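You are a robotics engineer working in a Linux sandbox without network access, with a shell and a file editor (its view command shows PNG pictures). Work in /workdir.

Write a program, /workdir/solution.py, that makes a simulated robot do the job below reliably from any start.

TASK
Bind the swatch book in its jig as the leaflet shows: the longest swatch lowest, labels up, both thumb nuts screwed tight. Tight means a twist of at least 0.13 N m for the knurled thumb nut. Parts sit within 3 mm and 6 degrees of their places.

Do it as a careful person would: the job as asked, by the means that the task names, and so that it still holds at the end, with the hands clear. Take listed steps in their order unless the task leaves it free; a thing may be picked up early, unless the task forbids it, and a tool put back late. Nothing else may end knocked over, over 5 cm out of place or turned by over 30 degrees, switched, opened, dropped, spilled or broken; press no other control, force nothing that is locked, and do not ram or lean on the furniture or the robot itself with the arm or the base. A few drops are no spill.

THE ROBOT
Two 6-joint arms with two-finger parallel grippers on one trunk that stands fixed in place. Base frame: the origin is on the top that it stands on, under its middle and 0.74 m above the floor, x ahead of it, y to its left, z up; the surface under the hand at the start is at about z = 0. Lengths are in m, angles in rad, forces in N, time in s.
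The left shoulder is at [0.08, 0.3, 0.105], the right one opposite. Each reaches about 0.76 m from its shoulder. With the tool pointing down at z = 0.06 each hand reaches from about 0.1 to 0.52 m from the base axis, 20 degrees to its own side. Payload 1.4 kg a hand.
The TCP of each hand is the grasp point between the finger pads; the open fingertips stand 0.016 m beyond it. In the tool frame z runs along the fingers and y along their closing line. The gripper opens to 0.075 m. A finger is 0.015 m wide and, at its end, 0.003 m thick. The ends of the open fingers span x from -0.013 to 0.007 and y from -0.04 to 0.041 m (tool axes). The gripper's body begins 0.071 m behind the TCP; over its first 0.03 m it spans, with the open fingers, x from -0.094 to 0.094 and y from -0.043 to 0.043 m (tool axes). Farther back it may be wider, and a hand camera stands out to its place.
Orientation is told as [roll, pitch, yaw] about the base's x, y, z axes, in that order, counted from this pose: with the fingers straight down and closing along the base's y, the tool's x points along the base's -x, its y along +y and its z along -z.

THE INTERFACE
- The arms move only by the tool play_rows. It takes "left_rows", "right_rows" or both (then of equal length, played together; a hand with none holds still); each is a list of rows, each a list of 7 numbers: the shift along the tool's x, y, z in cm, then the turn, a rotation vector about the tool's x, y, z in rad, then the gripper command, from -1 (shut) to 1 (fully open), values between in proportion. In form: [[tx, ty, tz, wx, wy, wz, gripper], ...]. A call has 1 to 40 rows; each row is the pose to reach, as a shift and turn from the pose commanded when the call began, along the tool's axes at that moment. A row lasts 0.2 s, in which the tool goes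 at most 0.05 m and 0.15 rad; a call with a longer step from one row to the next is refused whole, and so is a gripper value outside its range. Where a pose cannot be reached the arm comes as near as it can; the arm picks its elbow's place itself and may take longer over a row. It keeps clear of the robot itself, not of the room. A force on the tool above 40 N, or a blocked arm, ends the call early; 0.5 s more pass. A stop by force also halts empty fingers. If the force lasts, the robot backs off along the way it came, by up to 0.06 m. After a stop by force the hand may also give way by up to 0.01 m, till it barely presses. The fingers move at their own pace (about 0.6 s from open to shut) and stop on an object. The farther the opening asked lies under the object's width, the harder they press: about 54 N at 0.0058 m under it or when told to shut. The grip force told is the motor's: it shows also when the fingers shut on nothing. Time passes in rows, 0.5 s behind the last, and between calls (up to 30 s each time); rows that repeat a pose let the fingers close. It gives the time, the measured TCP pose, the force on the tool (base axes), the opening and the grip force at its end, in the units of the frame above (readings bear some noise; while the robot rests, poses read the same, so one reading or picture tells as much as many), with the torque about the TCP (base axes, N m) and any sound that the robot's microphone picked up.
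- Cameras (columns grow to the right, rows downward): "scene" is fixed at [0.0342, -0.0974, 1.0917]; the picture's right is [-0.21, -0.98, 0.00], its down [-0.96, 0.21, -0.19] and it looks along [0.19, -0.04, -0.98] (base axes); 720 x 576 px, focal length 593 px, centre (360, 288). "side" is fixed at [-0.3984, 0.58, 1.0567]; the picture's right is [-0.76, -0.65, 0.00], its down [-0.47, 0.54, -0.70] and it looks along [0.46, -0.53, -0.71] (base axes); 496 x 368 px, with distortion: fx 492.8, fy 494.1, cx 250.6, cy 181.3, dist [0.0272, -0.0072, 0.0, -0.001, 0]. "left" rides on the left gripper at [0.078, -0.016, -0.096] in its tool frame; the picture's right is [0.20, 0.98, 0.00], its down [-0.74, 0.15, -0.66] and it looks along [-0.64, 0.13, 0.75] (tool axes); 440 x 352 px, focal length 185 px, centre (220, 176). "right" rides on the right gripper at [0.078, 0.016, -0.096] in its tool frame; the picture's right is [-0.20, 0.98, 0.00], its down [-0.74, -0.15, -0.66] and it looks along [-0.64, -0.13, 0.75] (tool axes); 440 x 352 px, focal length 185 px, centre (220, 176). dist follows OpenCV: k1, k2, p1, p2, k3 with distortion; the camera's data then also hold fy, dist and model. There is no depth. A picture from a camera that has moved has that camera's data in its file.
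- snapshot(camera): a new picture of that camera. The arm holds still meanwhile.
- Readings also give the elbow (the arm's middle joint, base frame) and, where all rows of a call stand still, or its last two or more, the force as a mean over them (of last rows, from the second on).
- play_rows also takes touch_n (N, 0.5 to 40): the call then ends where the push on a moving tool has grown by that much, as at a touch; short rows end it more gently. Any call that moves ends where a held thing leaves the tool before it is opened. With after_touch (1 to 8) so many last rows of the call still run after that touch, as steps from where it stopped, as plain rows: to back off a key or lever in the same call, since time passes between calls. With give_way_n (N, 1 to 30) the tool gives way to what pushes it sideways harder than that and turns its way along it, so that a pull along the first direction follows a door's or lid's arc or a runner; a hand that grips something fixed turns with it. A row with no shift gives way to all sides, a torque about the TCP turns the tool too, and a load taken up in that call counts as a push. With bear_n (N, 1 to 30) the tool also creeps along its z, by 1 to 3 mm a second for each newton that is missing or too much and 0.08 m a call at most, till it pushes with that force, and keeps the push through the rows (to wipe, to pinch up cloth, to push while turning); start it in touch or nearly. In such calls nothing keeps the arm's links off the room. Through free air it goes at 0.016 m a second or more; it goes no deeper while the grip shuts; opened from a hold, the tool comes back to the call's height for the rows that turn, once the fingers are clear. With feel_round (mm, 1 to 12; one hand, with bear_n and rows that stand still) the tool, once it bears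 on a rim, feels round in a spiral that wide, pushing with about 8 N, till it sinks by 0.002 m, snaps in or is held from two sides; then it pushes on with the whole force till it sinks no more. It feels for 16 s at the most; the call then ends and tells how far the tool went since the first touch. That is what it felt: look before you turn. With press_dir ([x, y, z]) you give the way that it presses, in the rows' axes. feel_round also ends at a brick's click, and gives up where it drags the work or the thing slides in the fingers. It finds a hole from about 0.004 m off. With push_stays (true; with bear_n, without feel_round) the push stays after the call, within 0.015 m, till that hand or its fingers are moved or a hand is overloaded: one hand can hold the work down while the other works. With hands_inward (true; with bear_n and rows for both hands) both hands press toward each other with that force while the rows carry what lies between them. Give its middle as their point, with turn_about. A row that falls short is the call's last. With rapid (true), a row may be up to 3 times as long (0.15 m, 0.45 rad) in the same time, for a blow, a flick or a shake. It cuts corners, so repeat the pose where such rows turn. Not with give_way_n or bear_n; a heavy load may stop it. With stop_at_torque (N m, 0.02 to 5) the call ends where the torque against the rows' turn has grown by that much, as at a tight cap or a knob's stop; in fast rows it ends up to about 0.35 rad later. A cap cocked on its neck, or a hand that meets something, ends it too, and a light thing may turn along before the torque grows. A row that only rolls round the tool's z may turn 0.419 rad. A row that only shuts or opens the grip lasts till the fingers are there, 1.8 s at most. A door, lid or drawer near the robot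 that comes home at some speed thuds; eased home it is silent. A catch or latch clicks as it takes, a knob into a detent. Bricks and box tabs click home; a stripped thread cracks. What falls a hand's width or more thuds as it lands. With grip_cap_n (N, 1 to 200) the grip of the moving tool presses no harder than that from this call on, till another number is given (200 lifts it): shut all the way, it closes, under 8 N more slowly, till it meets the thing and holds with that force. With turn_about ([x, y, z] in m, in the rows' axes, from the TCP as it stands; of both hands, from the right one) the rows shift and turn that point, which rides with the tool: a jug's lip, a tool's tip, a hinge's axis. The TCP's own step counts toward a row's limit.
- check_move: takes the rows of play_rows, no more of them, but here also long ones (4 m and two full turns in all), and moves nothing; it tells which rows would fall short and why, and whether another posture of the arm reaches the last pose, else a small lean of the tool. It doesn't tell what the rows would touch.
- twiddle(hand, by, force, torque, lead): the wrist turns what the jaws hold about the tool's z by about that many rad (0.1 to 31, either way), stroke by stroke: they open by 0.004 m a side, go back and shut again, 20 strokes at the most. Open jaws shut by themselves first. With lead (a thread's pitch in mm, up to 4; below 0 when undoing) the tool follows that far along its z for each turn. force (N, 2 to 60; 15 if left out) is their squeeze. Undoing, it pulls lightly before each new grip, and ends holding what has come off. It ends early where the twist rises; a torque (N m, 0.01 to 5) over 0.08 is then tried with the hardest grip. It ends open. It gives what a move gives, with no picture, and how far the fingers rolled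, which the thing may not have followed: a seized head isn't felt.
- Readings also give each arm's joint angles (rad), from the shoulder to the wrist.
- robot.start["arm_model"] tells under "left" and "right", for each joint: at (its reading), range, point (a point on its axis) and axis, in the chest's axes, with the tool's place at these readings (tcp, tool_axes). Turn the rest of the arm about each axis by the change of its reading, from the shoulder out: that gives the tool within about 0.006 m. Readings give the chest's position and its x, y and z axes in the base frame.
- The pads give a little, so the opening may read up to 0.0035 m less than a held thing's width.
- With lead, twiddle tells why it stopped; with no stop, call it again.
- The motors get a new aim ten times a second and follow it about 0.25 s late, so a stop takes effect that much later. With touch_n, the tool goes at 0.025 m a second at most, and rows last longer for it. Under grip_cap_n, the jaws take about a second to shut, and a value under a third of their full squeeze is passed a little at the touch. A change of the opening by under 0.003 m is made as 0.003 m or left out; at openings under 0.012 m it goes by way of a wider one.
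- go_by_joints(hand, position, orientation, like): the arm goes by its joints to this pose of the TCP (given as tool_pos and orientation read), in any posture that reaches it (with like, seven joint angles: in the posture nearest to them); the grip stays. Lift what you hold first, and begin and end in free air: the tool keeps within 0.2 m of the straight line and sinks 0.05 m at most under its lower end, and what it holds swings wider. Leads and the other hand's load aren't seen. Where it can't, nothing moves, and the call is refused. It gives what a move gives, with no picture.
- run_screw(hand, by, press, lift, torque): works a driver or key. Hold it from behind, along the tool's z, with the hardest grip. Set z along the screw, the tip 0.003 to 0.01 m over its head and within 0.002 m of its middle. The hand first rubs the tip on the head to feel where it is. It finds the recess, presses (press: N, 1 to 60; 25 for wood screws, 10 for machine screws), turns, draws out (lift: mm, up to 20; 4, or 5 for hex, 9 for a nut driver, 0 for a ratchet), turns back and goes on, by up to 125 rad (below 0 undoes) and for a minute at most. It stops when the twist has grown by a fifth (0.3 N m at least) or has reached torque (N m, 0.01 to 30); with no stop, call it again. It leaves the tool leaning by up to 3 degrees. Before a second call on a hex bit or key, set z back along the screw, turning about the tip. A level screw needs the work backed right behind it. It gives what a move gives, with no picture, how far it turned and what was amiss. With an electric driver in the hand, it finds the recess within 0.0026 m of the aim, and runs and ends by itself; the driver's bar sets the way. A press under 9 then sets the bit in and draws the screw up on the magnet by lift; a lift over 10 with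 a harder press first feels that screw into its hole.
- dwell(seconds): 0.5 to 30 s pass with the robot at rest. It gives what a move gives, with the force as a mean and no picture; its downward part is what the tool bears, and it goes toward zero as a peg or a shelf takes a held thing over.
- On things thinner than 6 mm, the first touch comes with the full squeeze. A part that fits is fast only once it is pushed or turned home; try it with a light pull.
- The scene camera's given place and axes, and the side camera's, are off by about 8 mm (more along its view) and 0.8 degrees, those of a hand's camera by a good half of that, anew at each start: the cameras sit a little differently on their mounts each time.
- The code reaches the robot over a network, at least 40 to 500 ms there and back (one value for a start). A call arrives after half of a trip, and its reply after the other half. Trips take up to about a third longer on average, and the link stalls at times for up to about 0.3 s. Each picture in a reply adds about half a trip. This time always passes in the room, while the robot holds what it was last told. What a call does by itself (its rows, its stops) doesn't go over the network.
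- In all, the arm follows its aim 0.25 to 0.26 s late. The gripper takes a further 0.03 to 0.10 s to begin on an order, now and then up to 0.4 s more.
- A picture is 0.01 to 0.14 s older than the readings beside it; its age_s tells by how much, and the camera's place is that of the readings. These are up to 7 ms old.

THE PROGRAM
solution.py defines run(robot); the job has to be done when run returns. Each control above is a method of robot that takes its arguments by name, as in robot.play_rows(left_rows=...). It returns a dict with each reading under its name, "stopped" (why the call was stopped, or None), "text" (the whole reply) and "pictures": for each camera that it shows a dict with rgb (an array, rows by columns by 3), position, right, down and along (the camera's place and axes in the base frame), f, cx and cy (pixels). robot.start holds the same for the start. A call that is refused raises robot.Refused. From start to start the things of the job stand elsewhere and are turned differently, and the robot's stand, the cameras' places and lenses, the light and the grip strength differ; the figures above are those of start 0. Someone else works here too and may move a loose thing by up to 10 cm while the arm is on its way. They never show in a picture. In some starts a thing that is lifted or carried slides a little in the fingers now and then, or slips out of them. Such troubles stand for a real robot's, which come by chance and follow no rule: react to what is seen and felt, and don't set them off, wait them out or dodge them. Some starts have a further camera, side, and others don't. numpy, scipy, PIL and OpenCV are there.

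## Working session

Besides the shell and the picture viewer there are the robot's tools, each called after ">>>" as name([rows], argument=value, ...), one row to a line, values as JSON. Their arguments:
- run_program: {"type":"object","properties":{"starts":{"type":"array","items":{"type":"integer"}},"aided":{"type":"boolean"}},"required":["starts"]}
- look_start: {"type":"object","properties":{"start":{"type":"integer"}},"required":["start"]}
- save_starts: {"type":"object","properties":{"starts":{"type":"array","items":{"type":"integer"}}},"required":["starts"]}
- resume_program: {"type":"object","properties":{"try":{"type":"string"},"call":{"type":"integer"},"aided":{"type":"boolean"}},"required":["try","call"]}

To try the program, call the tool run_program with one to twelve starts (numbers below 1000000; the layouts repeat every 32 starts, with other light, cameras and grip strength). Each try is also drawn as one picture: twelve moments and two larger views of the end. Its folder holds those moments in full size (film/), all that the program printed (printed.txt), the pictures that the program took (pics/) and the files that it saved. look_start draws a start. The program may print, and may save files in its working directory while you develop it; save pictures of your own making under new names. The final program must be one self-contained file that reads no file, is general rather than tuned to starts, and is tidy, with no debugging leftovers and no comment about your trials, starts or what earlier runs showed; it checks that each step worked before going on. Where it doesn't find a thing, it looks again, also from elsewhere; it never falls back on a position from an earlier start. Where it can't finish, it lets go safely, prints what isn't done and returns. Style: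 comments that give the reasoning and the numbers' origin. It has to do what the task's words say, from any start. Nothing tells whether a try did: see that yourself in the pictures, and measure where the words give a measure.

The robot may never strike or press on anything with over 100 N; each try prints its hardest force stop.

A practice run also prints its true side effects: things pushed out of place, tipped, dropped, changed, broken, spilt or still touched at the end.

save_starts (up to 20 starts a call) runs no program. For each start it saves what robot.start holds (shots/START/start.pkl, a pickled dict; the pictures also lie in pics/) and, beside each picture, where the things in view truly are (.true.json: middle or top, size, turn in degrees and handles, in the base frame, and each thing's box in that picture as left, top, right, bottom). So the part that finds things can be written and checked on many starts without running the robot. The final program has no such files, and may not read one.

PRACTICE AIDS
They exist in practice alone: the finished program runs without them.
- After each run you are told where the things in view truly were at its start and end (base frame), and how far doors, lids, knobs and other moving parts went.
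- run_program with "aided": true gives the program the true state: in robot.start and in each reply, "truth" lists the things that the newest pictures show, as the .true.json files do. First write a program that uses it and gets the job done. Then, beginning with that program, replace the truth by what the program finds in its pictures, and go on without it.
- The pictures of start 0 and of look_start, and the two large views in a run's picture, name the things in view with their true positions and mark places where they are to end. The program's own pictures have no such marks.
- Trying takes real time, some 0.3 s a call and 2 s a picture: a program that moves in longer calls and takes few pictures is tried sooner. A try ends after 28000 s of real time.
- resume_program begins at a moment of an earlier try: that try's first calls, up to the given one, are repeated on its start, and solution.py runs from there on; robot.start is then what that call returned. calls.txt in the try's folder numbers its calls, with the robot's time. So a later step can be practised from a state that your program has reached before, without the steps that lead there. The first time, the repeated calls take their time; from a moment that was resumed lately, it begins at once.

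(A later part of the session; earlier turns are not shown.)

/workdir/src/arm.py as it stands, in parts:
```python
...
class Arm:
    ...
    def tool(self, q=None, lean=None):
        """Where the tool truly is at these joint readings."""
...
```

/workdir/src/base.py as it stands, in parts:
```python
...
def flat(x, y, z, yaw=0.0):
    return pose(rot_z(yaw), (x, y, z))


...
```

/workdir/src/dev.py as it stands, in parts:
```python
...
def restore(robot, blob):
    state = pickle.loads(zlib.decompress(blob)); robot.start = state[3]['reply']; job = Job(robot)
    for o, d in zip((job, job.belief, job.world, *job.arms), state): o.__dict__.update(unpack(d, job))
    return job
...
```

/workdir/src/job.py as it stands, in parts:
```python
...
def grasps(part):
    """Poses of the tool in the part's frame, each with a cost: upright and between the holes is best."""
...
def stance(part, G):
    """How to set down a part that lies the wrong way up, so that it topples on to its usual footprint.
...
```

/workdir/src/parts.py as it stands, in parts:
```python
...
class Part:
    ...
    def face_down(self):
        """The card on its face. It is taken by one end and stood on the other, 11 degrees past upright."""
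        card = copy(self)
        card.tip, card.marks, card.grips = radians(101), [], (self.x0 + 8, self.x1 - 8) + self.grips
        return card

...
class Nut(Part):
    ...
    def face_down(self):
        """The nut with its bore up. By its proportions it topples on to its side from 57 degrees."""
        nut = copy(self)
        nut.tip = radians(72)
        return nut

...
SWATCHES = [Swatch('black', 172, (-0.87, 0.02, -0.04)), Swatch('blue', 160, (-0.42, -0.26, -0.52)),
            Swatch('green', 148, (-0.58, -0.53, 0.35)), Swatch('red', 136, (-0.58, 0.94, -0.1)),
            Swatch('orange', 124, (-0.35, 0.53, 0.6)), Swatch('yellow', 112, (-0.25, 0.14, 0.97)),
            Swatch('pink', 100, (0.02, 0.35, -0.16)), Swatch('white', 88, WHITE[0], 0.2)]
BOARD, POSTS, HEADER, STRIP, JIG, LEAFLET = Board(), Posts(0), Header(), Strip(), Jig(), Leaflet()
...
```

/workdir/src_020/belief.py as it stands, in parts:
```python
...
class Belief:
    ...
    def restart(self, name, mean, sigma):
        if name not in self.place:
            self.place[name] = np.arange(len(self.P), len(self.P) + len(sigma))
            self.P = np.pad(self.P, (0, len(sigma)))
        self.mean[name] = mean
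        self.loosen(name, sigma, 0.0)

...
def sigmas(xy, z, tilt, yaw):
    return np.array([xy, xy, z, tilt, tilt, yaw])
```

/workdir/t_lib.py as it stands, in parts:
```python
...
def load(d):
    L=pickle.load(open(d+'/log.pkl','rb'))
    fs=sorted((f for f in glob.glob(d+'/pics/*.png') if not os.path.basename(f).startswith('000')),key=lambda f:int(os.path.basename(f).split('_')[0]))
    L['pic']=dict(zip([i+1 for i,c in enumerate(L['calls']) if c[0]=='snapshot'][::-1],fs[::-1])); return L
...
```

```bash
cd /workdir && sed -n 380,739p src/job.py; cat src/dev.py x_flip.py build.py
```

```text
        if not options:
            self.hindered.clear()
            self.world.miss(part)
            raise Trouble(f'the {part.name} is out of reach')
        _, arm, G = min(options, key=lambda option: option[0])
        note('DRAG', part.name, arm.name, way, level=0)  # dev

        def goal():
            return flat(*(self.belief[part.name] @ spot)[:3, 3])

        self.travel(arm, self.reach(arm, goal() @ G))
        arm.open(opening_for(part))
        self.world.see_lying(arm, part)
        arm.open(4)
        self.approach(arm, goal, lambda: inv(G), np.zeros((1, 3)), (20, 8), lambda: None, 2.5)
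        self.sink(arm, goal(), inv(G), 8)
        before = arm.tool()
        arm.follow(np.array([self.reach(arm, moved(before, np.r_[share * way[:2], -8, 0, 0, 0])) for share in np.linspace(0, 1, 14)]))
        note('  dragged', difference(arm.tool(), before)[:3], arm.reply[arm.name + '_ft_force'])  # dev
        arm.go(arm.q, 1.0, True)
        self.belief.mean[part.name] = moved(self.belief[part.name], np.r_[way, 0, 0, 0])
        self.hindered.clear()
        self.failed.clear()
        self.world.lose(part)
        self.survey(part.upright)

    def look_at_held(self, arm):
        view = arm.view()
        if not self.world.see_held(arm, view):
            raise Trouble(f'the {arm.held.name} is not to be seen in the fingers')
        return view

    def let_go(self, arm):
        """Eases the arm first, so that it does not spring when the part is free."""
        part, arm.held = arm.held, None
        self.fallen, self.belief.mean[part.name] = part, arm.tool() @ self.belief['held']
        self.world.lose(part)
        arm.go(arm.q, 1.0, True)
        arm.open(opening_for(part))

    def lay_down(self, arm, spot, standing):
        part = arm.held
        self.travel(arm, self.reach(arm, spot @ standing @ inv(self.belief['held'])))
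        self.world.see_held(arm, arm.view())
        frame = self.belief['held'] @ inv(standing)
        q = self.reach(arm, spot @ inv(frame))
        gap = 6 + min(2.5 * arm.doubt(q), 15)
        arm.go(arm.sunk(q, -gap), 0.6)
        for depth in np.arange(4 - gap, gap + 8, 4):
            if self.sink(arm, spot, frame, depth) > 3.5:
                break
        T = arm.tool() @ frame
        note('  laid', T[:3, 3], 'depth', depth)  # dev
        self.let_go(arm)
        self.belief.restart(part.name, pose(spot[:3, :3], (*T[:2, 3], spot[2, 3])), sigmas(5, 0.5, 0.005, 0.05) * part.freedom)
        self.fallen = None
        # A part that has toppled has to be found anew.
        if standing[2, 2] == 1:
            self.world.lying.append(part)
            if spot[2, 3] == 0 and not part.tip:
                self.world.strays.remove(part)

    # ------------------------------------------------------------------------------------------ onto the posts
    def look_at_book(self, arm, T):
        """A held part hides the posts. So the empty hand measures them from the pose in which it will bring the part."""
        arm.go(arm.sunk(self.reach(arm, self.book() @ T), -8), 0.6)
        self.rehearsed = arm, T
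        return arm.view()

    def look_from_above(self, arm, T):
        self.travel(arm, self.reach(arm, self.book() @ T))
        arm.open(75)
        return arm.view()

    def rehearse(self, arm, T):
        if self.rehearsed[0] is not arm or np.abs(difference(T, self.rehearsed[1]) / sigmas(8, 8, 0.05, 0.1)).max() > 1:
            self.world.see_book(arm, self.look_from_above(arm, T))
            self.world.see_book(arm, self.look_at_book(arm, T))

    def over_book(self, arm, place, gap):
        def look():
            self.world.see_book(arm, self.look_at_held(arm))

        self.approach(arm, lambda: self.book() @ place, lambda: self.belief['held'], arm.held.guides, (gap,), look, 0.35)

    def in_book(self, arm):
        """The held part's pose in the book's frame."""
        return inv(self.book()) @ arm.tool() @ self.belief['held']

    def enter(self, arm, place):
        """Gets the held part over the posts' tips, or the board into the jig. Where it lands on top, it tries beside."""
        def inside():
            x, y, z = apply(self.in_book(arm), arm.held.guides).mean(0) - apply(place, arm.held.guides).mean(0)
            note('  enter', *peck, 'depth', -z, 'at', difference(self.in_book(arm), place) * [1, 1, 1, 100, 100, 100], 'F', arm.reply[arm.name + '_ft_force'])  # dev
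            # A card pressed on the tips reads up to 3 mm deep, and the board with one end on a fence up to 4 mm.
            return -z > 4.7 and hypot(x, y) < 6

        gap = 8 if arm.held is BOARD else 6.5
        self.travel(arm, self.reach(arm, self.book() @ place @ inv(self.belief['held'])))
        for peck in PECKS:
            # As the hand bears down, its wrist gives way by half a millimetre.
            self.over_book(arm, flat(peck[0] + 0.5, peck[1], 0) @ place, gap)
            for push in (7, 10.5):
                self.sink(arm, self.book() @ place, self.belief['held'], push)
                if arm.held is BOARD or not inside():
                    arm.shake()
                if inside():
                    break
            self.look_at_held(arm)
            # It may still creep in while the picture is taken.
            arm.play([arm.aim])
            if inside():
                return
            note('MISS', arm.held.name, *peck, level=0)  # dev
            self.sink(arm, self.book() @ place, self.belief['held'], -gap)
        raise Trouble(f'the {arm.held.name} does not go in')

    def put_in(self, arm, place):
        part = arm.held
        self.enter(arm, place)
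        # The fingertips reach below the part, so it drops the last 2 or 3 mm.
        held = self.belief['held']
        end = self.world.level() + max(-apply(inv(held), FINGER)[:, 2].min(), 0) + 1
        self.straight(arm, self.book() @ flat(0, 0, end) @ inv(held), 0.4)
        note('PUT', part.name, difference(self.in_book(arm), flat(0, 0, end)) * [1, 1, 1, 100, 100, 100], level=0)  # dev
        self.let_go(arm)
        self.straight(arm, raised(arm.tool(), 12), 0.5)
        if not self.accept(arm, self.look_at_book(arm, place @ inv(held)), part):
            raise Trouble(f'the {part.name} is not to be seen in its place')

    def accept(self, arm, view, part):
        """Counts the part as bound if the hand sees it in its place."""
        if not self.world.see_in_place(arm, view, part):
            return False
        self.world.bound.append(part)
        self.fallen = None
        # Each part that goes on may shift the board within the jig's play.
        self.belief.restart('book', BOOK_IN_JIG, sigmas(0.6, 0.1, 0.0005, 0.004))
        self.world.see_book(arm, view)
        return True

    # ------------------------------------------------------------------------------------------ the nuts
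    def swing(self, arm, nut, T, back=False, pitch=0.0):
        """Readings that take the tool from T round the nut's post to the end of its stroke, or back to its start."""
        first, last = self.sweep(arm, nut)
        axis, middle = self.book() @ flat(*self.world.post(nut), 0), (first + last) / 2
        angle = (first if back else last) - middle - wrap(turn_of(inv(axis) @ T) - middle)
        return np.array([self.reach(arm, axis @ flat(0, 0, pitch * turn / (2 * pi), turn) @ inv(axis) @ T)
                         for turn in np.linspace(0, angle, int(abs(angle) / 0.1) + 4)])

    def stroke(self, arm, nut):
        """Turns the gripped nut through one stroke, bearing on it by 4 mm; tells the twist at three halts.

        The tool lies 44 mm beside the wrist's axis, so all six joints take part."""
        path, twists = self.swing(arm, nut, raised(arm.tool(), -4), pitch=PITCH), []
        for rows in np.array_split(np.arange(len(path) - 1), 3):
            arm.follow(path[rows[0]:rows[-1] + 2])
            twists.append(arm.reply[arm.name + '_wrist_torque'][2])
        self.turned += max(self.span(arm, nut), 0.5)
        note('  stroke', twists, arm.opening, arm.reply[arm.name + '_grasp_force'], (inv(self.book() @ flat(*self.world.post(nut), 0)) @ arm.tool() @ inv(UPRIGHT))[:3, 3])  # dev
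        return twists

    def start_nut(self, arm, place):
        """Sets the nut on its post and turns it till the thread has taken.

        The tip enters it by only 2 mm, about as much as heights err by. So the nut first touches the tip with its
        rim, and then has to come to rest lower than that."""
        def set_down(x, y):
            self.over_book(arm, flat(x, y, 0) @ place, 6.5)
            self.sink(arm, self.book() @ place, self.belief['held'], 7)

        def resting():
            self.look_at_held(arm)
            arm.play([arm.aim])
            return arm.q, arm.lean, inv(self.belief[arm.mount]) @ self.belief['held']

        def height(q, lean, seen):
            return (arm.tool(q, lean) @ self.belief[arm.mount] @ seen)[2, 3]

        nut, tool = arm.held, place @ inv(self.belief['held'])
        self.travel(arm, self.reach(arm, self.book() @ tool))
        set_down(*6.5 * tool[:2, 1])
        on_top = resting()
        note('  on top', difference(self.in_book(arm), place)[:3])  # dev
        for peck in PECKS:
            self.sink(arm, self.book() @ place, self.belief['held'], -6.5)
            set_down(*peck)
            note('  set', difference(self.in_book(arm), place)[:3])  # dev
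            arm.shake()
            depth = height(*on_top) - height(*resting())
            note('PUT' if depth > 1.2 else 'MISS', nut.name, *peck, depth, difference(self.in_book(arm), place)[:3], level=0)  # dev
            if depth > 1.2 and hypot(*difference(self.in_book(arm), place)[:2]) < 5:
                arm.shut(LIGHT_GRIP)
                self.turned = 0.0
                self.free_twists = self.stroke(arm, nut)
                self.let_go(arm)
                self.world.bound.append(nut)
                self.fallen = None
                return
        self.sink(arm, self.book() @ place, self.belief['held'], -6.5)
        raise Trouble(f'the {nut.name} does not go on its post')

    def round_nut(self, arm, nut, end):
        """The tool's pose round the nut at the start (0) or the end (1) of a stroke. The pads are taller than the
        nut's whole travel, so one height serves all the way down."""
        return self.book() @ flat(*self.world.post(nut), self.world.level() + 0.5, self.sweep(arm, nut)[end]) @ UPRIGHT

    def grip_on_post(self, nut, force):
        """Takes a new grip at the start of a stroke; gives the arm, or None if the fingers find no nut there."""
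        arm = max(self.arms, key=lambda arm: self.span(arm, nut) - 1.5 * bool(arm.parked))
        if np.abs(difference(arm.tool(), self.round_nut(arm, nut, 1)) / sigmas(8, 10, 0.2, 0.4)).max() > 1:
            self.world.see_book(arm, self.look_from_above(arm, inv(self.book()) @ self.round_nut(arm, nut, 1)))
            arm.open(opening_for(nut) + 3)
            self.straight(arm, self.round_nut(arm, nut, 1), 0.5)
        arm.follow(self.swing(arm, nut, self.round_nut(arm, nut, 1), back=True))
        self.world.see_book(arm, arm.view())
        for _ in range(3):
            if np.abs(difference(arm.tool(), self.round_nut(arm, nut, 0))[:3]).max() > 1.5:
                arm.go(self.reach(arm, self.round_nut(arm, nut, 0)), 0.6)
        arm.shut(force)
        return arm if holds(arm, nut) else None

    def tighten(self, nut):
        """Runs the nut down with a light grip, then turns on with a firm one till the twist is there twice in a row."""
        down = 2 * pi * (POST_TOP - LEAD_IN - self.world.level()) / PITCH
        arm, twists = None, [0, 0]
        while self.turned < 3 * down:
            firm = self.turned > 0.85 * down
            arm = self.grip_on_post(nut, FIRM_GRIP if firm else LIGHT_GRIP)
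            if arm is None:
                break
            readings = self.stroke(arm, nut)
            # What the wrist reads while the nut runs free is its own friction.
            if firm:
                twists.append(max(readings) - np.median(self.free_twists))
            else:
                self.free_twists += readings
            note('TURN', nut.name, 'turned', self.turned, 'firm', firm, 'twist', max(readings) - np.median(self.free_twists), level=0)  # dev
            arm.go(arm.q, 1.0, True)
            arm.open(opening_for(nut) + 3)
            # The readings scatter by 0.04 N m, so a twist nearer the mark has to be there more often.
            if min(twists[-2:]) > TIGHT + 0.08 or min(twists[-5:]) > TIGHT + 0.03:
                self.tight.append(nut)
                return
        self.world.bound.remove(nut)
        self.fallen = nut if arm is None else None
        raise Trouble(f'the {nut.name} is not on its thread')

    # ------------------------------------------------------------------------------------------ the steps
    def advance(self, wanted):
        """One pick and place towards binding a part: it goes into the book or nearer, or something goes aside."""
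        world, self.sweeps = self.world, {}
        if wanted in world.bound:
            return self.tighten(wanted)
        if wanted not in world.lying:
            if wanted is self.fallen and self.came_home(wanted):
                return None
            self.survey(wanted)
        part = world.as_it_lies(world.lies_on(wanted) or world.lies_on(JIG) or wanted)
        options = self.pickings(part)
        if options and options[0].obstacle in world.lying:
            part = options[0].obstacle
            options = self.pickings(part)
        if not options or self.hindered.count(part) >= (1 if options[0].obstacle else 2):
            return self.drag(part)
        if part is not wanted or not options[0].direct:
            return self.put_aside(part, options)
        arm, G = options[0].arm, options[0].grasp
        note('PICK', part.name, arm.name, 'cost', options[0][0], 'G', G[0, 3], np.degrees(asin(-G[0, 2])), 'flip', G[0, 0] > 0, level=0)  # dev
        place = self.binding(arm, part, G)[1]
        if part in NUTS:
            # Looks from both ends of the stroke teach the wrist's errors, which would make the hand wobble.
            self.rehearse(arm, flat(*place[:3, 3], self.sweep(arm, part)[1]) @ UPRIGHT)
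            self.sweeps = {}
            place = flat(*place[:3, 3], self.sweep(arm, part)[0] - turn_of(G))
        self.rehearse(arm, place @ G)
        self.pick(part, options[0])
        return (self.start_nut if part in NUTS else self.put_in)(arm, place)

    def came_home(self, part):
        """What has left the hand over the book may have come to its place all the same. For a nut the fingers feel."""
        arm, T = self.rehearsed
        if part not in NUTS:
            return arm is not None and self.accept(arm, self.look_from_above(arm, T), part)
        if self.grip_on_post(part, LIGHT_GRIP):
            self.world.bound.append(part)
            self.turned = 0.0
        self.empty_hands()
        return part in self.world.bound

    def put_aside(self, part, options):
        """Lays the part down on the bare table. If it lies the wrong way up and the grasp allows, it is tipped over."""
        self.survey(part)
        for way in options[:8]:
            standing = stance(part, way.grasp) if part.tip and way.direct else np.eye(4)
            if (spot := self.free_spot(way.arm, part, way.grasp, standing)) is not None:
                G = way.grasp; note('PICK', part.name, way.arm.name, 'cost', way.cost, 'G', G[0, 3], np.degrees(acos(-G[2, 2])), 'slant', way.slant[2, 2] < 1, 'tip', standing[2, 2] < 1, 'spot', np.r_[spot[:2, 3], yaw_of(spot)], level=0)  # dev
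                self.pick(part, way)
                self.lay_down(way.arm, spot, standing)
                self.failed.clear()
                return
        self.give_up(part, f'there is no room to lay down the {part.name}')

    def empty_hands(self):
        """After a trouble, a part that is still held and not yet on the posts goes back to where it came from."""
        for arm in self.arms:
            with suppress(Trouble):
                if arm.held:
                    arm.shut(CARRY_GRIP)
                    x, y, z = self.in_book(arm)[:3, 3] - [*(self.world.post(arm.held) if arm.held in NUTS else (0, 0)), 0]
                    if holds(arm, arm.held) and (hypot(x, y) > 5 or z > (FENCE if arm.held is BOARD else POST_TOP)):
                        self.lay_down(arm, self.origin, np.eye(4))
            with suppress(Trouble):
                if arm.held:
                    self.let_go(arm)
                elif arm.grip < -0.9:
                    arm.open(arm.opening + 15)

    def prepare(self):
        for arm in self.arms:
            self.park(arm)
            arm.find_fingers()

    def done(self, part):
        return part in (self.tight if part in NUTS else self.world.bound)

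    def work(self):
        """Does the steps in the leaflet's order; returns the last trouble if one can't be done."""
        for part in [BOARD] + STACK + NUTS:
            if not self.done(part): checkpoint(self, part)  # dev
            troubles = []
            for _ in range(40):
                if self.done(part) or len(troubles) == 20:
                    break
                try:
                    self.advance(part)
                except Trouble as trouble:
                    note('TROUBLE', trouble, level=0)  # dev
                    troubles.append(trouble)
                    self.empty_hands()
                    checkpoint(self, f't{len(CALLS)}')  # dev
            if not self.done(part):
                return troubles[-1] if troubles else f'the {part.name} cannot be brought to the book'
            self.failed.clear()
        return None


def run(robot):
    job = Job(robot)
    with suppress(Trouble):
        job.prepare()
    trouble = job.work()
    for arm in job.arms:
        with suppress(Trouble):
            job.park(arm)
    if trouble:
        left = ', '.join(part.name for part in [BOARD] + STACK + NUTS if not job.done(part))
        print(f'Not finished, because {trouble}. Still to be bound or tightened: {left}.')
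    else:
        print('The book is bound, and both thumb nuts are tight.')


# dev hooks
import pickle, time, traceback, zlib
NOTES, VIEWS, CALLS, STATES = [], [], [], {}
def fmt(x):
    if isinstance(x, (np.ndarray, list, tuple)): return '[' + ' '.join(fmt(v) for v in np.ravel(x)) + ']'
    if isinstance(x, (float, np.floating)): return f'{x:.2f}' if abs(x) < 2 else f'{x:.1f}'
    return str(x)
def note(*a, level=1):
    NOTES.append((level, len(CALLS), ' '.join(map(fmt, a))))
def keep_view(view):
    VIEWS.append((len(CALLS), view.trace))
ALL = [BOARD] + STACK + NUTS
def pack(x, job):
    if isinstance(x, Part): return ('#part', (ALL.index(x), 0 if x is x.upright else 1 if isinstance(x, NutOnSide) else 2))
    if isinstance(x, Table): return ('#table', x.__dict__)
    if isinstance(x, Arm): return ('#arm', job.arms.index(x))
    if isinstance(x, (list, tuple, set)): return type(x)(pack(v, job) for v in x)
    if isinstance(x, dict): return {k: pack(v, job) for k, v in x.items() if k not in ('robot', 'belief', 'room', 'world', 'arms', 'pictures', 'truth', 'sweeps')}
    return x
def unpack(x, job):
    if isinstance(x, tuple) and len(x) == 2 and isinstance(x[0], str) and x[0] == '#table':
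        t = Table.__new__(Table); t.__dict__.update(x[1]); return t
    if isinstance(x, tuple) and len(x) == 2 and isinstance(x[0], str) and x[0] == '#part' and isinstance(x[1], tuple):
        part = ALL[x[1][0]]; return (lambda: part, lambda: NutOnSide(part), part.face_down)[x[1][1]]()
    if isinstance(x, tuple) and len(x) == 2 and isinstance(x[0], str) and x[0][0] == '#': return (ALL if x[0] == '#part' else job.arms)[x[1]]
    if isinstance(x, (list, tuple, set)): return type(x)(unpack(v, job) for v in x)
    if isinstance(x, dict): return {k: unpack(v, job) for k, v in x.items()}
    return x
BASE = [0]
def checkpoint(job, part):
    STATES[ALL.index(part) if isinstance(part, Part) else part] = (BASE[0] + len(CALLS), zlib.compress(pickle.dumps([pack(o.__dict__, job) for o in (job, job.belief, job.world, *job.arms)])))
def restore(robot, blob):
    state = pickle.loads(zlib.decompress(blob)); robot.start = state[3]['reply']; job = Job(robot)
    for o, d in zip((job, job.belief, job.world, *job.arms), state): o.__dict__.update(unpack(d, job))
    return job
class Recorder:
    def __init__(s, robot): s.r = robot; s.start = robot.start; s.Refused = robot.Refused
    def __getattr__(s, name):
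        def call(**kw):
            try: reply = getattr(s.r, name)(**kw)
            except s.r.Refused as e:
                CALLS.append((name, kw, {'refused': str(e)})); raise
            CALLS.append((name, kw, {k: ({c: {a: b for a, b in p.items() if a != 'rgb'} for c, p in v.items()} if k == 'pictures' else v) for k, v in reply.items()}))
            return reply
        return call
real_run = run
def run(robot):
    try: real_run(Recorder(robot))
    except Exception:
        note('CRASH', traceback.format_exc()[-700:], level=0)
    finally:
        start = {k: v for k, v in robot.start.items() if k != 'pictures'}
        pickle.dump(dict(start=start, calls=CALLS, states=STATES, notes=NOTES, views=[(n, [(t[0].__class__.__name__,) + t[1:] for t in tr]) for n, tr in VIEWS]), open('log.pkl', 'wb'))
        open('notes.txt', 'w').write('\n'.join(f'{l} {n} {t}' for l, n, t in NOTES) + '\n')
        print('calls', len(CALLS), 'troubles', sum(t.startswith('TROUBLE') for _, _, t in NOTES), [t[-150:] for _, _, t in NOTES if t.startswith('CRASH')])

FAKED = set()
plain_advance = Job.advance
def advance(self, wanted):
    w = self.world
    if wanted not in FAKED and wanted in w.lying and wanted not in (BOARD, STRIP):
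        FAKED.add(wanted); w.lying[w.lying.index(wanted)] = wanted.face_down(); note('FAKE', wanted.name, level=0)
    return plain_advance(self, wanted)
Job.advance = advance
import sys
MODS=('base','view','parts','belief','arm','room','eyes','job')
def source(dev=True):
    s=''.join(open(f'/workdir/src/{n}.py').read() for n in MODS+(('dev',) if dev else ()))
    return s if dev else ''.join(l for l in s.splitlines(True) if not l.rstrip().endswith('# dev'))
if __name__=='__main__':
    s=source('final' not in sys.argv)
    if 'resume' in sys.argv:
        import pickle,zlib,base64
        k=sys.argv.index('resume'); key=sys.argv[k+2]
        call,blob=pickle.load(open(f'runs/{sys.argv[k+1]}/log.pkl','rb'))['states'][int(key) if key.isdigit() else key]
        s+=f"import zlib, base64\nBLOB = base64.b64decode({base64.b64encode(blob)!r})\nBASE[0] = {call}\ndef real_run(robot):\n    job = restore(robot, BLOB); print(job.work()); [job.park(a) for a in job.arms]\n"
        print('resume at call',call)
    for extra in sys.argv[1:]:
        if extra.endswith('.py'): s+=open(extra).read()
    compile(s,'solution.py','exec'); open('/workdir/solution.py','w').write(s); print(len(s.splitlines()),'lines')
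```

```bash
cd /workdir && cat replay.py t_lib.py story.py nn.py vm.py sub.py; python story.py 83 | cut -c1-200 | head -70
```

```text
"""Replays a logged try through a saved build: replay(run, source, key) runs till the first Trouble after call `after`."""
import sys,pickle,glob,os,cv2,numpy as np,types
from t_lib import load,picture,run_of
class Stop(Exception): pass
def module(path):
    m=types.ModuleType('sol'); exec(open(path).read(),m.__dict__); return m
class Fake:
    class Refused(Exception): pass
    def __init__(s,L,n,until): s.L,s.n,s.until,s.start=L,n,until,L['start']
    def __getattr__(s,name):
        def call(**kw):
            if s.n>=s.until: raise Stop()
            c=s.L['calls'][s.n]; s.n+=1
            assert c[0]==name,(s.n,c[0],name)
            if 'refused' in c[2]: raise s.Refused(c[2]['refused'])
            if name=='snapshot': return dict(c[2],pictures={kw['camera']:picture(s.L,s.n)})
            return c[2]
        return call
def replay(S,L,key,until):
    robot=Fake(L,L['states'][key][0],until); job=S.restore(robot,L['states'][key][1]); return job
import pickle,sys,glob,re,os,numpy as np,cv2,build
exec(build.source())
np.set_printoptions(precision=2,suppress=True,linewidth=200)
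def load(d):
    L=pickle.load(open(d+'/log.pkl','rb'))
    fs=sorted((f for f in glob.glob(d+'/pics/*.png') if not os.path.basename(f).startswith('000')),key=lambda f:int(os.path.basename(f).split('_')[0]))
    L['pic']=dict(zip([i+1 for i,c in enumerate(L['calls']) if c[0]=='snapshot'][::-1],fs[::-1])); return L
def picture(L,n):
    c=L['calls'][n-1]; p=dict(c[2]['pictures'][c[1]['camera']]); p['rgb']=cv2.imread(L['pic'][n])[...,::-1]; return p
def run_of(s): return sorted(glob.glob(f'/workdir/runs/*start{s}' if '_' not in str(s) else f'/workdir/runs/{s}'))[-1]
def nums(t): return np.array([float(x) for x in re.findall(r'-?\d+\.?\d*',t)])
"""story.py start [from to] : level-0 notes with the true pose of the part concerned"""
from t_lib import *
L=load(run_of(sys.argv[1])); C=L['calls']; a,b=(map(int,sys.argv[2:4]) if len(sys.argv)>3 else (0,10**6)); last=None
for l,n,t in L['notes']:
    if l or not a<=n<=b or t.startswith(('TURN','SHORT')): continue
    key=next((k for k in ('board','black','blue','green','red','orange','yellow','pink','white','header','strip','nut') if k in t),last); last=key
    tr=next((c[2]['truth'] for c in C[max(n-1,0):] if c[0]=='snapshot' and any(key and key in x['name'] and 'shirt' not in x['name'] for x in c[2].get('truth',[]))),[])
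    s=' '.join(f"({','.join(str(round(v*1e3)) for v in x['centre'])} y{x['yaw']:.0f} t{x.get('tilt')})" for x in tr if key in x['name'] and 'shirt' not in x['name'])
    print(n,t.replace('thumb ','').replace(' swatch','')[:112],s if not t.startswith('PUT') else '')
"""nt.py start from to [maxlevel] [name-substring for truth] [grep]"""
import pickle,sys,glob,re,numpy as np
s=sys.argv[1]; d=sorted(glob.glob(f'runs/*start{s}' if '_' not in s else f'runs/{s}'))[-1]
L=pickle.load(open(d+'/log.pkl','rb')); a,b=int(sys.argv[2]),int(sys.argv[3]); lv=int(sys.argv[4]) if len(sys.argv)>4 else 1
name=sys.argv[5] if len(sys.argv)>5 else ''; pat=sys.argv[6] if len(sys.argv)>6 else ''
out=[(n,1,t) for l,n,t in L['notes'] if a<=n<=b and l<=lv and re.search(pat,t)]
if name:
    for i,c in enumerate(L['calls']):
        if a<=i+1<=b and c[0]=='snapshot':
            for t in c[2].get('truth',[]):
                if name in t['name']: out.append((i+1,0,f"   TRUE {t['name'][:6]} {(np.array(t['centre'])*1e3).round(1).tolist()} yaw {t['yaw']} tilt {t.get('tilt')}"))
for n,_,t in sorted(out,key=lambda e:e[:2]): print(n,t[:170])
"""vm.py run:call,call run:call ... [z2] [c(..)] [n4] [raw]"""
import sys,subprocess,cv2
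from mont import mont
opts=[a for a in sys.argv[1:] if ':' not in a]; ims=[]
cols=int(next((a[1:] for a in opts if a[0]=='n'),4))
for a in sys.argv[1:]:
    if ':' in a:
        r,cs=a.split(':')
        import glob
        r=sorted(glob.glob(f'runs/*start{r}'))[-1][5:] if '_' not in r else r
        for c in cs.split(','):
            sys.argv_backup=sys.argv; g={'__name__':'x'}; old=sys.argv; sys.argv=['vw.py',r,c]+opts
            exec(open('vw.py').read(),g); sys.argv=old; im=g['ims'][0]; cv2.putText(im,r.split('start')[1],(3,30),0,.5,(0,255,255),2); ims.append(im)
cv2.imwrite('v/a.png',mont(ims,min(cols,len(ims))))
def sub(path, old, new, count=1):
    s=open(path).read()
    assert s.count(old)>=1, (path, old[:60])
    open(path,'w').write(s.replace(old,new,count))
0 FAKE header card (382,23,14 y-124 t0)
4 TROUBLE there is no room to lay down the header card (382,23,14 y-124 t0)
5 TROUBLE there is no room to lay down the header card (382,23,14 y-124 t0)
6 DRAG header card left [11.2 48.7 -0.00] (382,23,14 y-124 t0)
24 PICK header card left cost 2.4 G -12.0 -0.00 flip False (394,62,12 y-123 t23)
35 TROUBLE the header card is not where it was (394,62,12 y-123 t23)
39 PICK header card left cost 4.4 G -4.1 -20.0 flip False (394,62,12 y-123 t23)
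52 TROUBLE the header card is not where it was (394,62,12 y-123 t23)
56 PICK header card left cost 5.7 G 12.0 -0.00 flip False (394,62,12 y-123 t23)
69 TROUBLE the header card is not where it was (394,62,12 y-123 t23)
73 PICK header card left cost 6.0 G -14.1 -10.0 flip False (394,62,12 y-123 t23)
86 TROUBLE the header card is not where it was (394,62,12 y-123 t23)
91 PICK header card right cost 6.9 G 12.0 0.00 slant False tip False spot [280.0 80.0 -1.83] (394,62,12 y-123 t23)
97 TROUBLE the header card is not where it was (394,62,12 y-123 t23)
102 PICK header card right cost 8.2 G -16.1 20.0 slant False tip False spot [260.0 60.0 -0.26] (394,62,12 y-123 t23)
108 TROUBLE there is no room for the fingers beside the header card (394,62,12 y-123 t23)
108 PICK header card left cost 2.6 G -2.1 -10.0 flip False (394,62,12 y-123 t23)
142 PUT header card [0.06 -0.46 -0.44 0.02 0.57 0.19] 
147 PICK binding strip left cost 0.00 G 0.00 -0.00 flip False (338,-43,14 y-124 t0)
186 PUT binding strip [-0.79 -0.49 -1.39 1.02 0.40 -0.17] 
191 FAKE first nut (285,-236,7 y34 t0) (299,-154,7 y-22 t0)
197 PICK first nut left cost 2.5 G -7.1 36.0 slant False tip True spot [420.0 340.0 1.57] (285,-236,7 y34 t0) (299,-154,7 y-22 t0)
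228 PICK first nut left cost 0.09 G 0.00 -0.00 flip False (285,-236,7 y34 t0) (433,335,10 y0 t90)
250 POSTURE first nut NutOnSide 1.05 False (285,-236,7 y34 t0) (433,335,10 y0 t90)
250 TROUBLE the first nut lies another way than it seemed (285,-236,7 y34 t0) (433,335,10 y0 t90)
254 PICK first nut left cost 0.63 G -4.1 20.0 slant False tip True spot [460.0 440.0 2.1] (285,-236,7 y34 t0) (433,335,10 y0 t90)
268 TROUBLE the first nut is not to be seen in the fingers (285,-236,7 y34 t0) (433,335,10 y0 t90)
285 PICK first nut left cost 2.5 G -4.1 20.0 slant False tip True spot [340.0 320.0 1.31] (285,-236,7 y34 t0) (433,335,10 y0 t90)
300 TROUBLE the left arm was stopped: stopped in row 2 (left hand): the held thing left the tool; the commanded pose (308,200,28 y-90 t0)
307 PICK first nut left cost 4.4 G -4.1 20.0 slant False tip True spot [460.0 440.0 2.1] (285,-236,7 y34 t0) (432,319,10 y11 t90)
321 TROUBLE the first nut is not to be seen in the fingers (285,-236,7 y34 t0) (432,319,10 y11 t90)
338 PICK first nut left cost 2.1 G -4.1 20.0 slant False tip True spot [460.0 440.0 2.1] (285,-236,7 y34 t0) (432,319,10 y11 t90)
351 TROUBLE the first nut is not to be seen in the fingers (285,-236,7 y34 t0) (433,319,10 y11 t90)
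368 PICK first nut left cost 4.3 G -4.1 20.0 slant True tip True spot [440.0 400.0 2.1] (285,-236,7 y34 t0) (434,320,10 y11 t90)
382 TROUBLE the first nut is not to be seen in the fingers (285,-236,7 y34 t0) (433,320,10 y11 t90)
399 PICK first nut left cost 4.5 G -4.1 20.0 slant False tip True spot [340.0 320.0 1.31] (285,-236,7 y34 t0) (431,319,10 y11 t90)
405 POSTURE first nut NutOnSide 1.05 True (285,-236,7 y34 t0) (431,319,10 y11 t90)
405 TROUBLE the first nut lies another way than it seemed (285,-236,7 y34 t0) (431,319,10 y11 t90)
409 PICK first nut left cost 6.6 G -4.1 20.0 slant True tip True spot [340.0 320.0 1.31] (285,-236,7 y34 t0) (431,319,10 y11 t90)
423 TROUBLE the first nut is not to be seen in the fingers (285,-236,7 y34 t0) (429,318,10 y10 t91)
440 PICK first nut left cost 7.4 G -4.1 20.0 slant True tip True spot [440.0 400.0 2.1] (285,-236,7 y34 t0) (427,320,10 y11 t90)
454 TROUBLE the first nut is not to be seen in the fingers (285,-236,7 y34 t0) (428,320,10 y11 t90)
471 PICK first nut left cost 7.9 G -4.1 20.0 slant True tip True spot [340.0 320.0 1.31] (285,-236,7 y34 t0) (430,320,10 y11 t90)
500 PICK first nut left cost 0.09 G 0.00 -0.00 flip False (285,-236,7 y34 t0) (352,323,7 y-139 t0)
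533 TROUBLE the left arm was stopped: stopped in row 4 (left hand): the held thing left the tool; the commanded pose (308,200,28 y-90 t0)
554 PICK first nut left cost 0.09 G 0.00 -0.00 flip True (285,-236,7 y34 t0) (356,321,7 y-143 t0)
615 PUT first nut 0.00 0.00 1.84 [0.92 -1.15 -1.76] 
701 FAKE second nut (285,-236,7 y34 t0) (320,200,59 y-61 t0)
707 PICK second nut left cost 2.5 G 0.00 36.0 slant False tip True spot [420.0 340.0 3.1] (285,-236,7 y34 t0) (320,200,59 y-61 t0)
738 PICK second nut left cost 0.13 G 0.00 -0.00 flip False (430,336,10 y-179 t90) (320,200,59 y-61 t0)
760 POSTURE second nut NutOnSide 1.05 False (430,336,10 y-179 t90) (320,200,59 y-61 t0)
760 TROUBLE the second nut lies another way than it seemed (430,336,10 y-179 t90) (320,200,59 y-61 t0)
764 PICK second nut left cost 0.61 G -4.1 20.0 slant False tip True spot [460.0 440.0 2.1] (430,336,10 y-179 t90) (320,200,59 y-61 t0)
799 PICK second nut left cost 0.13 G 0.00 -0.00 flip True (466,442,7 y68 t0) (320,200,59 y-61 t0)
852 PUT second nut 0.00 0.00 1.76 [0.24 -1.29 -2.8] 
```

```bash
cd /workdir && cat > t_flip.py <<'E'
from t_lib import *
from replay import *
import time
L=load('runs/020_start83')
call,blob=L['states'][9]
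class R:
    start=L['start']
    class Refused(Exception): pass
job=restore(R,blob)
w=job.world
print([p.name for p in w.lying])
for base in (HEADER,SWATCHES[7],SWATCHES[3],SWATCHES[0]):
    part=base.face_down()
    if base not in w.lying:
        job.belief.restart(base.name, flat(400,-100,0,0.4), sigmas(1,1,.01,.01)); 
    ok=[(G,c) for G,c in grasps(part) if stance(part,G) is not None]
    print(base.name,len(ok))
    for G,c in ok:
        T=stance(part,G); tool=T@G
        print('  G',G[:3,3].round(1),'pitch',round(np.degrees(asin(-G[0,2]))),'flip',G[0,0]>0,'tool z',tool[:3,2].round(2),'pos',tool[:3,3].round(0))
E
python t_flip.py
```

```text
['header card', 'binding strip', 'first thumb nut', 'second thumb nut']
header card 0
white swatch 14
  G [-50.5  -0.   15.5] pitch -30 flip False tool z [-0.95  0.   -0.33] pos [-25.   0.  82.]
  G [-56.   -0.   15.5] pitch -30 flip False tool z [-0.95  0.   -0.33] pos [-24.   0.  88.]
  G [33.5 -0.  13.3] pitch 30 flip False tool z [ 0.95  0.   -0.33] pos [10.  0. 83.]
  G [-51.6  -0.   15.2] pitch -36 flip False tool z [-0.91  0.   -0.42] pos [-25.   0.  83.]
  G [-37.1  -0.   15.2] pitch -36 flip False tool z [-0.91  0.   -0.42] pos [-28.   0.  69.]
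  G [-57.1  -0.   15.2] pitch -36 flip False tool z [-0.91  0.   -0.42] pos [-24.   0.  89.]
  G [34.6 -0.  13.1] pitch 36 flip False tool z [ 0.91  0.   -0.42] pos [10.  0. 84.]
  G [33.5 -0.  15.5] pitch 30 flip True tool z [ 0.95 -0.   -0.33] pos [ 8.  0. 82.]
  G [-50.5   0.   13.3] pitch -30 flip True tool z [-0.95  0.   -0.33] pos [-27.  -0.  83.]
  G [-56.    0.   13.3] pitch -30 flip True tool z [-0.95  0.   -0.33] pos [-26.  -0.  88.]
  G [34.6 -0.  15.2] pitch 36 flip True tool z [ 0.91 -0.   -0.42] pos [ 8.  0. 83.]
  G [-51.6   0.   13.1] pitch -36 flip True tool z [-0.91  0.   -0.42] pos [-27.  -0.  84.]
  G [-37.1   0.   13.1] pitch -36 flip True tool z [-0.91  0.   -0.42] pos [-30.  -0.  69.]
  G [-57.1   0.   13.1] pitch -36 flip True tool z [-0.91  0.   -0.42] pos [-26.  -0.  89.]
red swatch 36
  G [-92.5  -0.   14.3] pitch 0 flip False tool z [-0.98  0.    0.19] pos [-66.   0. 124.]
  G [-94.6  -0.   15.2] pitch -10 flip False tool z [-1.    0.    0.02] pos [-65.   0. 126.]
  G [29.6 -0.  13. ] pitch 10 flip False tool z [1.   0.   0.02] pos [  2.   0. 126.]
  G [-96.6  -0.   15.6] pitch -20 flip False tool z [-0.99  0.   -0.16] pos [-64.   0. 127.]
  G [31.6 -0.  13.4] pitch 20 flip False tool z [ 0.99  0.   -0.16] pos [  1.   0. 128.]
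  G [ 4.1 -0.  13.4] pitch 20 flip False tool z [ 0.99  0.   -0.16] pos [  6.   0. 101.]
  G [-98.5  -0.   15.5] pitch -30 flip False tool z [-0.95  0.   -0.33] pos [-64.   0. 129.]
  G [-56.   -0.   15.5] pitch -30 flip False tool z [-0.95  0.   -0.33] pos [-72.   0.  88.]
  G [33.5 -0.  13.3] pitch 30 flip False tool z [ 0.95  0.   -0.33] pos [  1.   0. 130.]
  G [ 6.  -0.  13.3] pitch 30 flip False tool z [ 0.95  0.   -0.33] pos [  6.   0. 103.]
  G [-6.  -0.  13.3] pitch 30 flip False tool z [ 0.95  0.   -0.33] pos [ 8.  0. 91.]
  G [-99.6  -0.   15.2] pitch -36 flip False tool z [-0.91  0.   -0.42] pos [-64.   0. 130.]
  G [-37.1  -0.   15.2] pitch -36 flip False tool z [-0.91  0.   -0.42] pos [-76.   0.  69.]
  G [-57.1  -0.   15.2] pitch -36 flip False tool z [-0.91  0.   -0.42] pos [-72.   0.  89.]
  G [34.6 -0.  13.1] pitch 36 flip False tool z [ 0.91  0.   -0.42] pos [  1.   0. 131.]
  G [ 7.1 -0.  13.1] pitch 36 flip False tool z [ 0.91  0.   -0.42] pos [  6.   0. 104.]
  G [-4.9 -0.  13.1] pitch 36 flip False tool z [ 0.91  0.   -0.42] pos [ 8.  0. 92.]
  G [-22.9  -0.   13.1] pitch 36 flip False tool z [ 0.91  0.   -0.42] pos [12.  0. 74.]
  G [27.5 -0.  14.3] pitch 0 flip True tool z [ 0.98 -0.    0.19] pos [  1.   0. 124.]
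  G [29.6 -0.  15.2] pitch 10 flip True tool z [ 1.   -0.    0.02] pos [ -0.   0. 126.]
  G [-94.6   0.   13. ] pitch -10 flip True tool z [-1.    0.    0.02] pos [-67.  -0. 126.]
  G [31.6 -0.  15.6] pitch 20 flip True tool z [ 0.99 -0.   -0.16] pos [ -1.   0. 127.]
  G [ 4.1 -0.  15.6] pitch 20 flip True tool z [ 0.99 -0.   -0.16] pos [  4.  -0. 100.]
  G [-96.6   0.   13.4] pitch -20 flip True tool z [-0.99  0.   -0.16] pos [-66.  -0. 128.]
  G [33.5 -0.  15.5] pitch 30 flip True tool z [ 0.95 -0.   -0.33] pos [ -1.   0. 129.]
  G [ 6.  -0.  15.5] pitch 30 flip True tool z [ 0.95 -0.   -0.33] pos [  4.  -0. 102.]
  G [-6.  -0.  15.5] pitch 30 flip True tool z [ 0.95 -0.   -0.33] pos [ 6. -0. 91.]
  G [-98.5   0.   13.3] pitch -30 flip True tool z [-0.95  0.   -0.33] pos [-66.  -0. 130.]
  G [-56.    0.   13.3] pitch -30 flip True tool z [-0.95  0.   -0.33] pos [-74.   0.  88.]
  G [34.6 -0.  15.2] pitch 36 flip True tool z [ 0.91 -0.   -0.42] pos [ -1.   0. 130.]
  G [ 7.1 -0.  15.2] pitch 36 flip True tool z [ 0.91 -0.   -0.42] pos [  4.  -0. 103.]
  G [-4.9 -0.  15.2] pitch 36 flip True tool z [ 0.91 -0.   -0.42] pos [ 6. -0. 92.]
  G [-22.9  -0.   15.2] pitch 36 flip True tool z [ 0.91 -0.   -0.42] pos [10. -0. 74.]
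  G [-99.6   0.   13.1] pitch -36 flip True tool z [-0.91  0.   -0.42] pos [-66.  -0. 131.]
  G [-37.1   0.   13.1] pitch -36 flip True tool z [-0.91  0.   -0.42] pos [-78.   0.  69.]
  G [-57.1   0.   13.1] pitch -36 flip True tool z [-0.91  0.   -0.42] pos [-74.   0.  89.]
black swatch 63
  G [-128.5   -0.    14.3] pitch 0 flip False tool z [-0.98  0.    0.19] pos [-95.   0. 159.]
  G [27.5 -0.  14.3] pitch 0 flip False tool z [0.98 0.   0.19] pos [ -6.   0. 159.]
  G [-130.6   -0.    15.2] pitch -10 flip False tool z [-1.    0.    0.02] pos [-94.   0. 161.]
  G [25.4 -0.  15.2] pitch -10 flip False tool z [0.93 0.   0.36] pos [ -6.   0. 157.]
  G [-126.4   -0.    13. ] pitch 10 flip False tool z [-0.93  0.    0.36] pos [-97.   0. 157.]
  G [29.6 -0.  13. ] pitch 10 flip False tool z [1.   0.   0.02] pos [ -5.   0. 161.]
  G [ 2.1 -0.  13. ] pitch 10 flip False tool z [1.   0.   0.02] pos [  0.   0. 134.]
  G [-9.9 -0.  13. ] pitch 10 flip False tool z [1.   0.   0.02] pos [  3.   0. 123.]
  G [-132.6   -0.    15.6] pitch -20 flip False tool z [-0.99  0.   -0.16] pos [-93.   0. 163.]
  G [-124.4   -0.    13.4] pitch 20 flip False tool z [-0.86  0.    0.52] pos [-97.   0. 155.]
  G [31.6 -0.  13.4] pitch 20 flip False tool z [ 0.99  0.   -0.16] pos [ -6.   0. 163.]
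  G [ 4.1 -0.  13.4] pitch 20 flip False tool z [ 0.99  0.   -0.16] pos [ -1.   0. 136.]
  G [-7.9 -0.  13.4] pitch 20 flip False tool z [ 0.99  0.   -0.16] pos [  2.   0. 124.]
  G [-25.9  -0.   13.4] pitch 20 flip False tool z [ 0.99  0.   -0.16] pos [  5.   0. 107.]
  G [-134.5   -0.    15.5] pitch -30 flip False tool z [-0.95  0.   -0.33] pos [-93.   0. 165.]
  G [-56.   -0.   15.5] pitch -30 flip False tool z [-0.95  0.   -0.33] pos [-108.    0.   88.]
  G [-122.5   -0.    13.3] pitch 30 flip False tool z [-0.75  0.    0.66] pos [-97.   0. 153.]
  G [33.5 -0.  13.3] pitch 30 flip False tool z [ 0.95  0.   -0.33] pos [ -6.   0. 165.]
  G [ 6.  -0.  13.3] pitch 30 flip False tool z [ 0.95  0.   -0.33] pos [ -1.   0. 138.]
  G [-6.  -0.  13.3] pitch 30 flip False tool z [ 0.95  0.   -0.33] pos [  1.   0. 126.]
  G [-24.   -0.   13.3] pitch 30 flip False tool z [ 0.95  0.   -0.33] pos [  5.   0. 109.]
  G [-44.   -0.   13.3] pitch 30 flip False tool z [ 0.95  0.   -0.33] pos [ 9.  0. 89.]
  G [-135.6   -0.    15.2] pitch -36 flip False tool z [-0.91  0.   -0.42] pos [-93.   0. 166.]
  G [-37.1  -0.   15.2] pitch -36 flip False tool z [-0.91  0.   -0.42] pos [-112.    0.   69.]
  G [-57.1  -0.   15.2] pitch -36 flip False tool z [-0.91  0.   -0.42] pos [-108.    0.   89.]
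  G [-121.4   -0.    13.1] pitch 36 flip False tool z [-0.68  0.    0.73] pos [-98.   0. 152.]
  G [34.6 -0.  13.1] pitch 36 flip False tool z [ 0.91  0.   -0.42] pos [ -6.   0. 166.]
  G [ 7.1 -0.  13.1] pitch 36 flip False tool z [ 0.91  0.   -0.42] pos [ -1.   0. 139.]
  G [-4.9 -0.  13.1] pitch 36 flip False tool z [ 0.91  0.   -0.42] pos [  1.   0. 127.]
  G [-22.9  -0.   13.1] pitch 36 flip False tool z [ 0.91  0.   -0.42] pos [  5.   0. 110.]
  G [-42.9  -0.   13.1] pitch 36 flip False tool z [ 0.91  0.   -0.42] pos [ 9.  0. 90.]
  G [-128.5   -0.    14.3] pitch 0 flip True tool z [-0.98  0.    0.19] pos [-95.  -0. 159.]
  G [27.5 -0.  14.3] pitch 0 flip True tool z [ 0.98 -0.    0.19] pos [ -6.   0. 159.]
  G [ 0.  -0.  14.3] pitch 0 flip True tool z [ 0.98 -0.    0.19] pos [ -1.   0. 132.]
  G [-126.4   -0.    15.2] pitch 10 flip True tool z [-0.93  0.    0.36] pos [-95.  -0. 157.]
  G [29.6 -0.  15.2] pitch 10 flip True tool z [ 1.   -0.    0.02] pos [ -7.   0. 161.]
  G [ 2.1 -0.  15.2] pitch 10 flip True tool z [ 1.   -0.    0.02] pos [ -2.   0. 134.]
  G [-9.9 -0.  15.2] pitch 10 flip True tool z [ 1.   -0.    0.02] pos [  0.  -0. 122.]
  G [-130.6    0.    13. ] pitch -10 flip True tool z [-1.    0.    0.02] pos [-96.  -0. 161.]
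  G [25.4  0.  13. ] pitch -10 flip True tool z [ 0.93 -0.    0.36] pos [ -4.   0. 157.]
  G [31.6 -0.  15.6] pitch 20 flip True tool z [ 0.99 -0.   -0.16] pos [ -8.   0. 163.]
  G [ 4.1 -0.  15.6] pitch 20 flip True tool z [ 0.99 -0.   -0.16] pos [ -3.   0. 136.]
  G [-7.9 -0.  15.6] pitch 20 flip True tool z [ 0.99 -0.   -0.16] pos [ -0.  -0. 124.]
  G [-25.9  -0.   15.6] pitch 20 flip True tool z [ 0.99 -0.   -0.16] pos [  3.  -0. 106.]
  G [-132.6    0.    13.4] pitch -20 flip True tool z [-0.99  0.   -0.16] pos [-95.  -0. 163.]
  G [23.4  0.  13.4] pitch -20 flip True tool z [ 0.86 -0.    0.52] pos [ -4.   0. 155.]
  G [33.5 -0.  15.5] pitch 30 flip True tool z [ 0.95 -0.   -0.33] pos [ -8.   0. 165.]
  G [ 6.  -0.  15.5] pitch 30 flip True tool z [ 0.95 -0.   -0.33] pos [ -3.   0. 138.]
  G [-6.  -0.  15.5] pitch 30 flip True tool z [ 0.95 -0.   -0.33] pos [ -1.  -0. 126.]
  G [-24.   -0.   15.5] pitch 30 flip True tool z [ 0.95 -0.   -0.33] pos [  3.  -0. 108.]
  G [-44.   -0.   15.5] pitch 30 flip True tool z [ 0.95 -0.   -0.33] pos [ 7. -0. 89.]
  G [-134.5    0.    13.3] pitch -30 flip True tool z [-0.95  0.   -0.33] pos [-95.  -0. 165.]
  G [21.5  0.  13.3] pitch -30 flip True tool z [ 0.75 -0.    0.66] pos [ -4.   0. 153.]
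  G [-56.    0.   13.3] pitch -30 flip True tool z [-0.95  0.   -0.33] pos [-110.    0.   88.]
  G [34.6 -0.  15.2] pitch 36 flip True tool z [ 0.91 -0.   -0.42] pos [ -8.   0. 166.]
  G [ 7.1 -0.  15.2] pitch 36 flip True tool z [ 0.91 -0.   -0.42] pos [ -3.   0. 139.]
  G [-4.9 -0.  15.2] pitch 36 flip True tool z [ 0.91 -0.   -0.42] pos [ -1.  -0. 127.]
  G [-22.9  -0.   15.2] pitch 36 flip True tool z [ 0.91 -0.   -0.42] pos [  3.  -0. 109.]
  G [-42.9  -0.   15.2] pitch 36 flip True tool z [ 0.91 -0.   -0.42] pos [ 7. -0. 90.]
  G [-135.6    0.    13.1] pitch -36 flip True tool z [-0.91  0.   -0.42] pos [-95.  -0. 166.]
  G [20.4  0.  13.1] pitch -36 flip True tool z [ 0.68 -0.    0.73] pos [ -3.   0. 152.]
  G [-37.1   0.   13.1] pitch -36 flip True tool z [-0.91  0.   -0.42] pos [-114.    0.   69.]
  G [-57.1   0.   13.1] pitch -36 flip True tool z [-0.91  0.   -0.42] pos [-110.    0.   89.]
```

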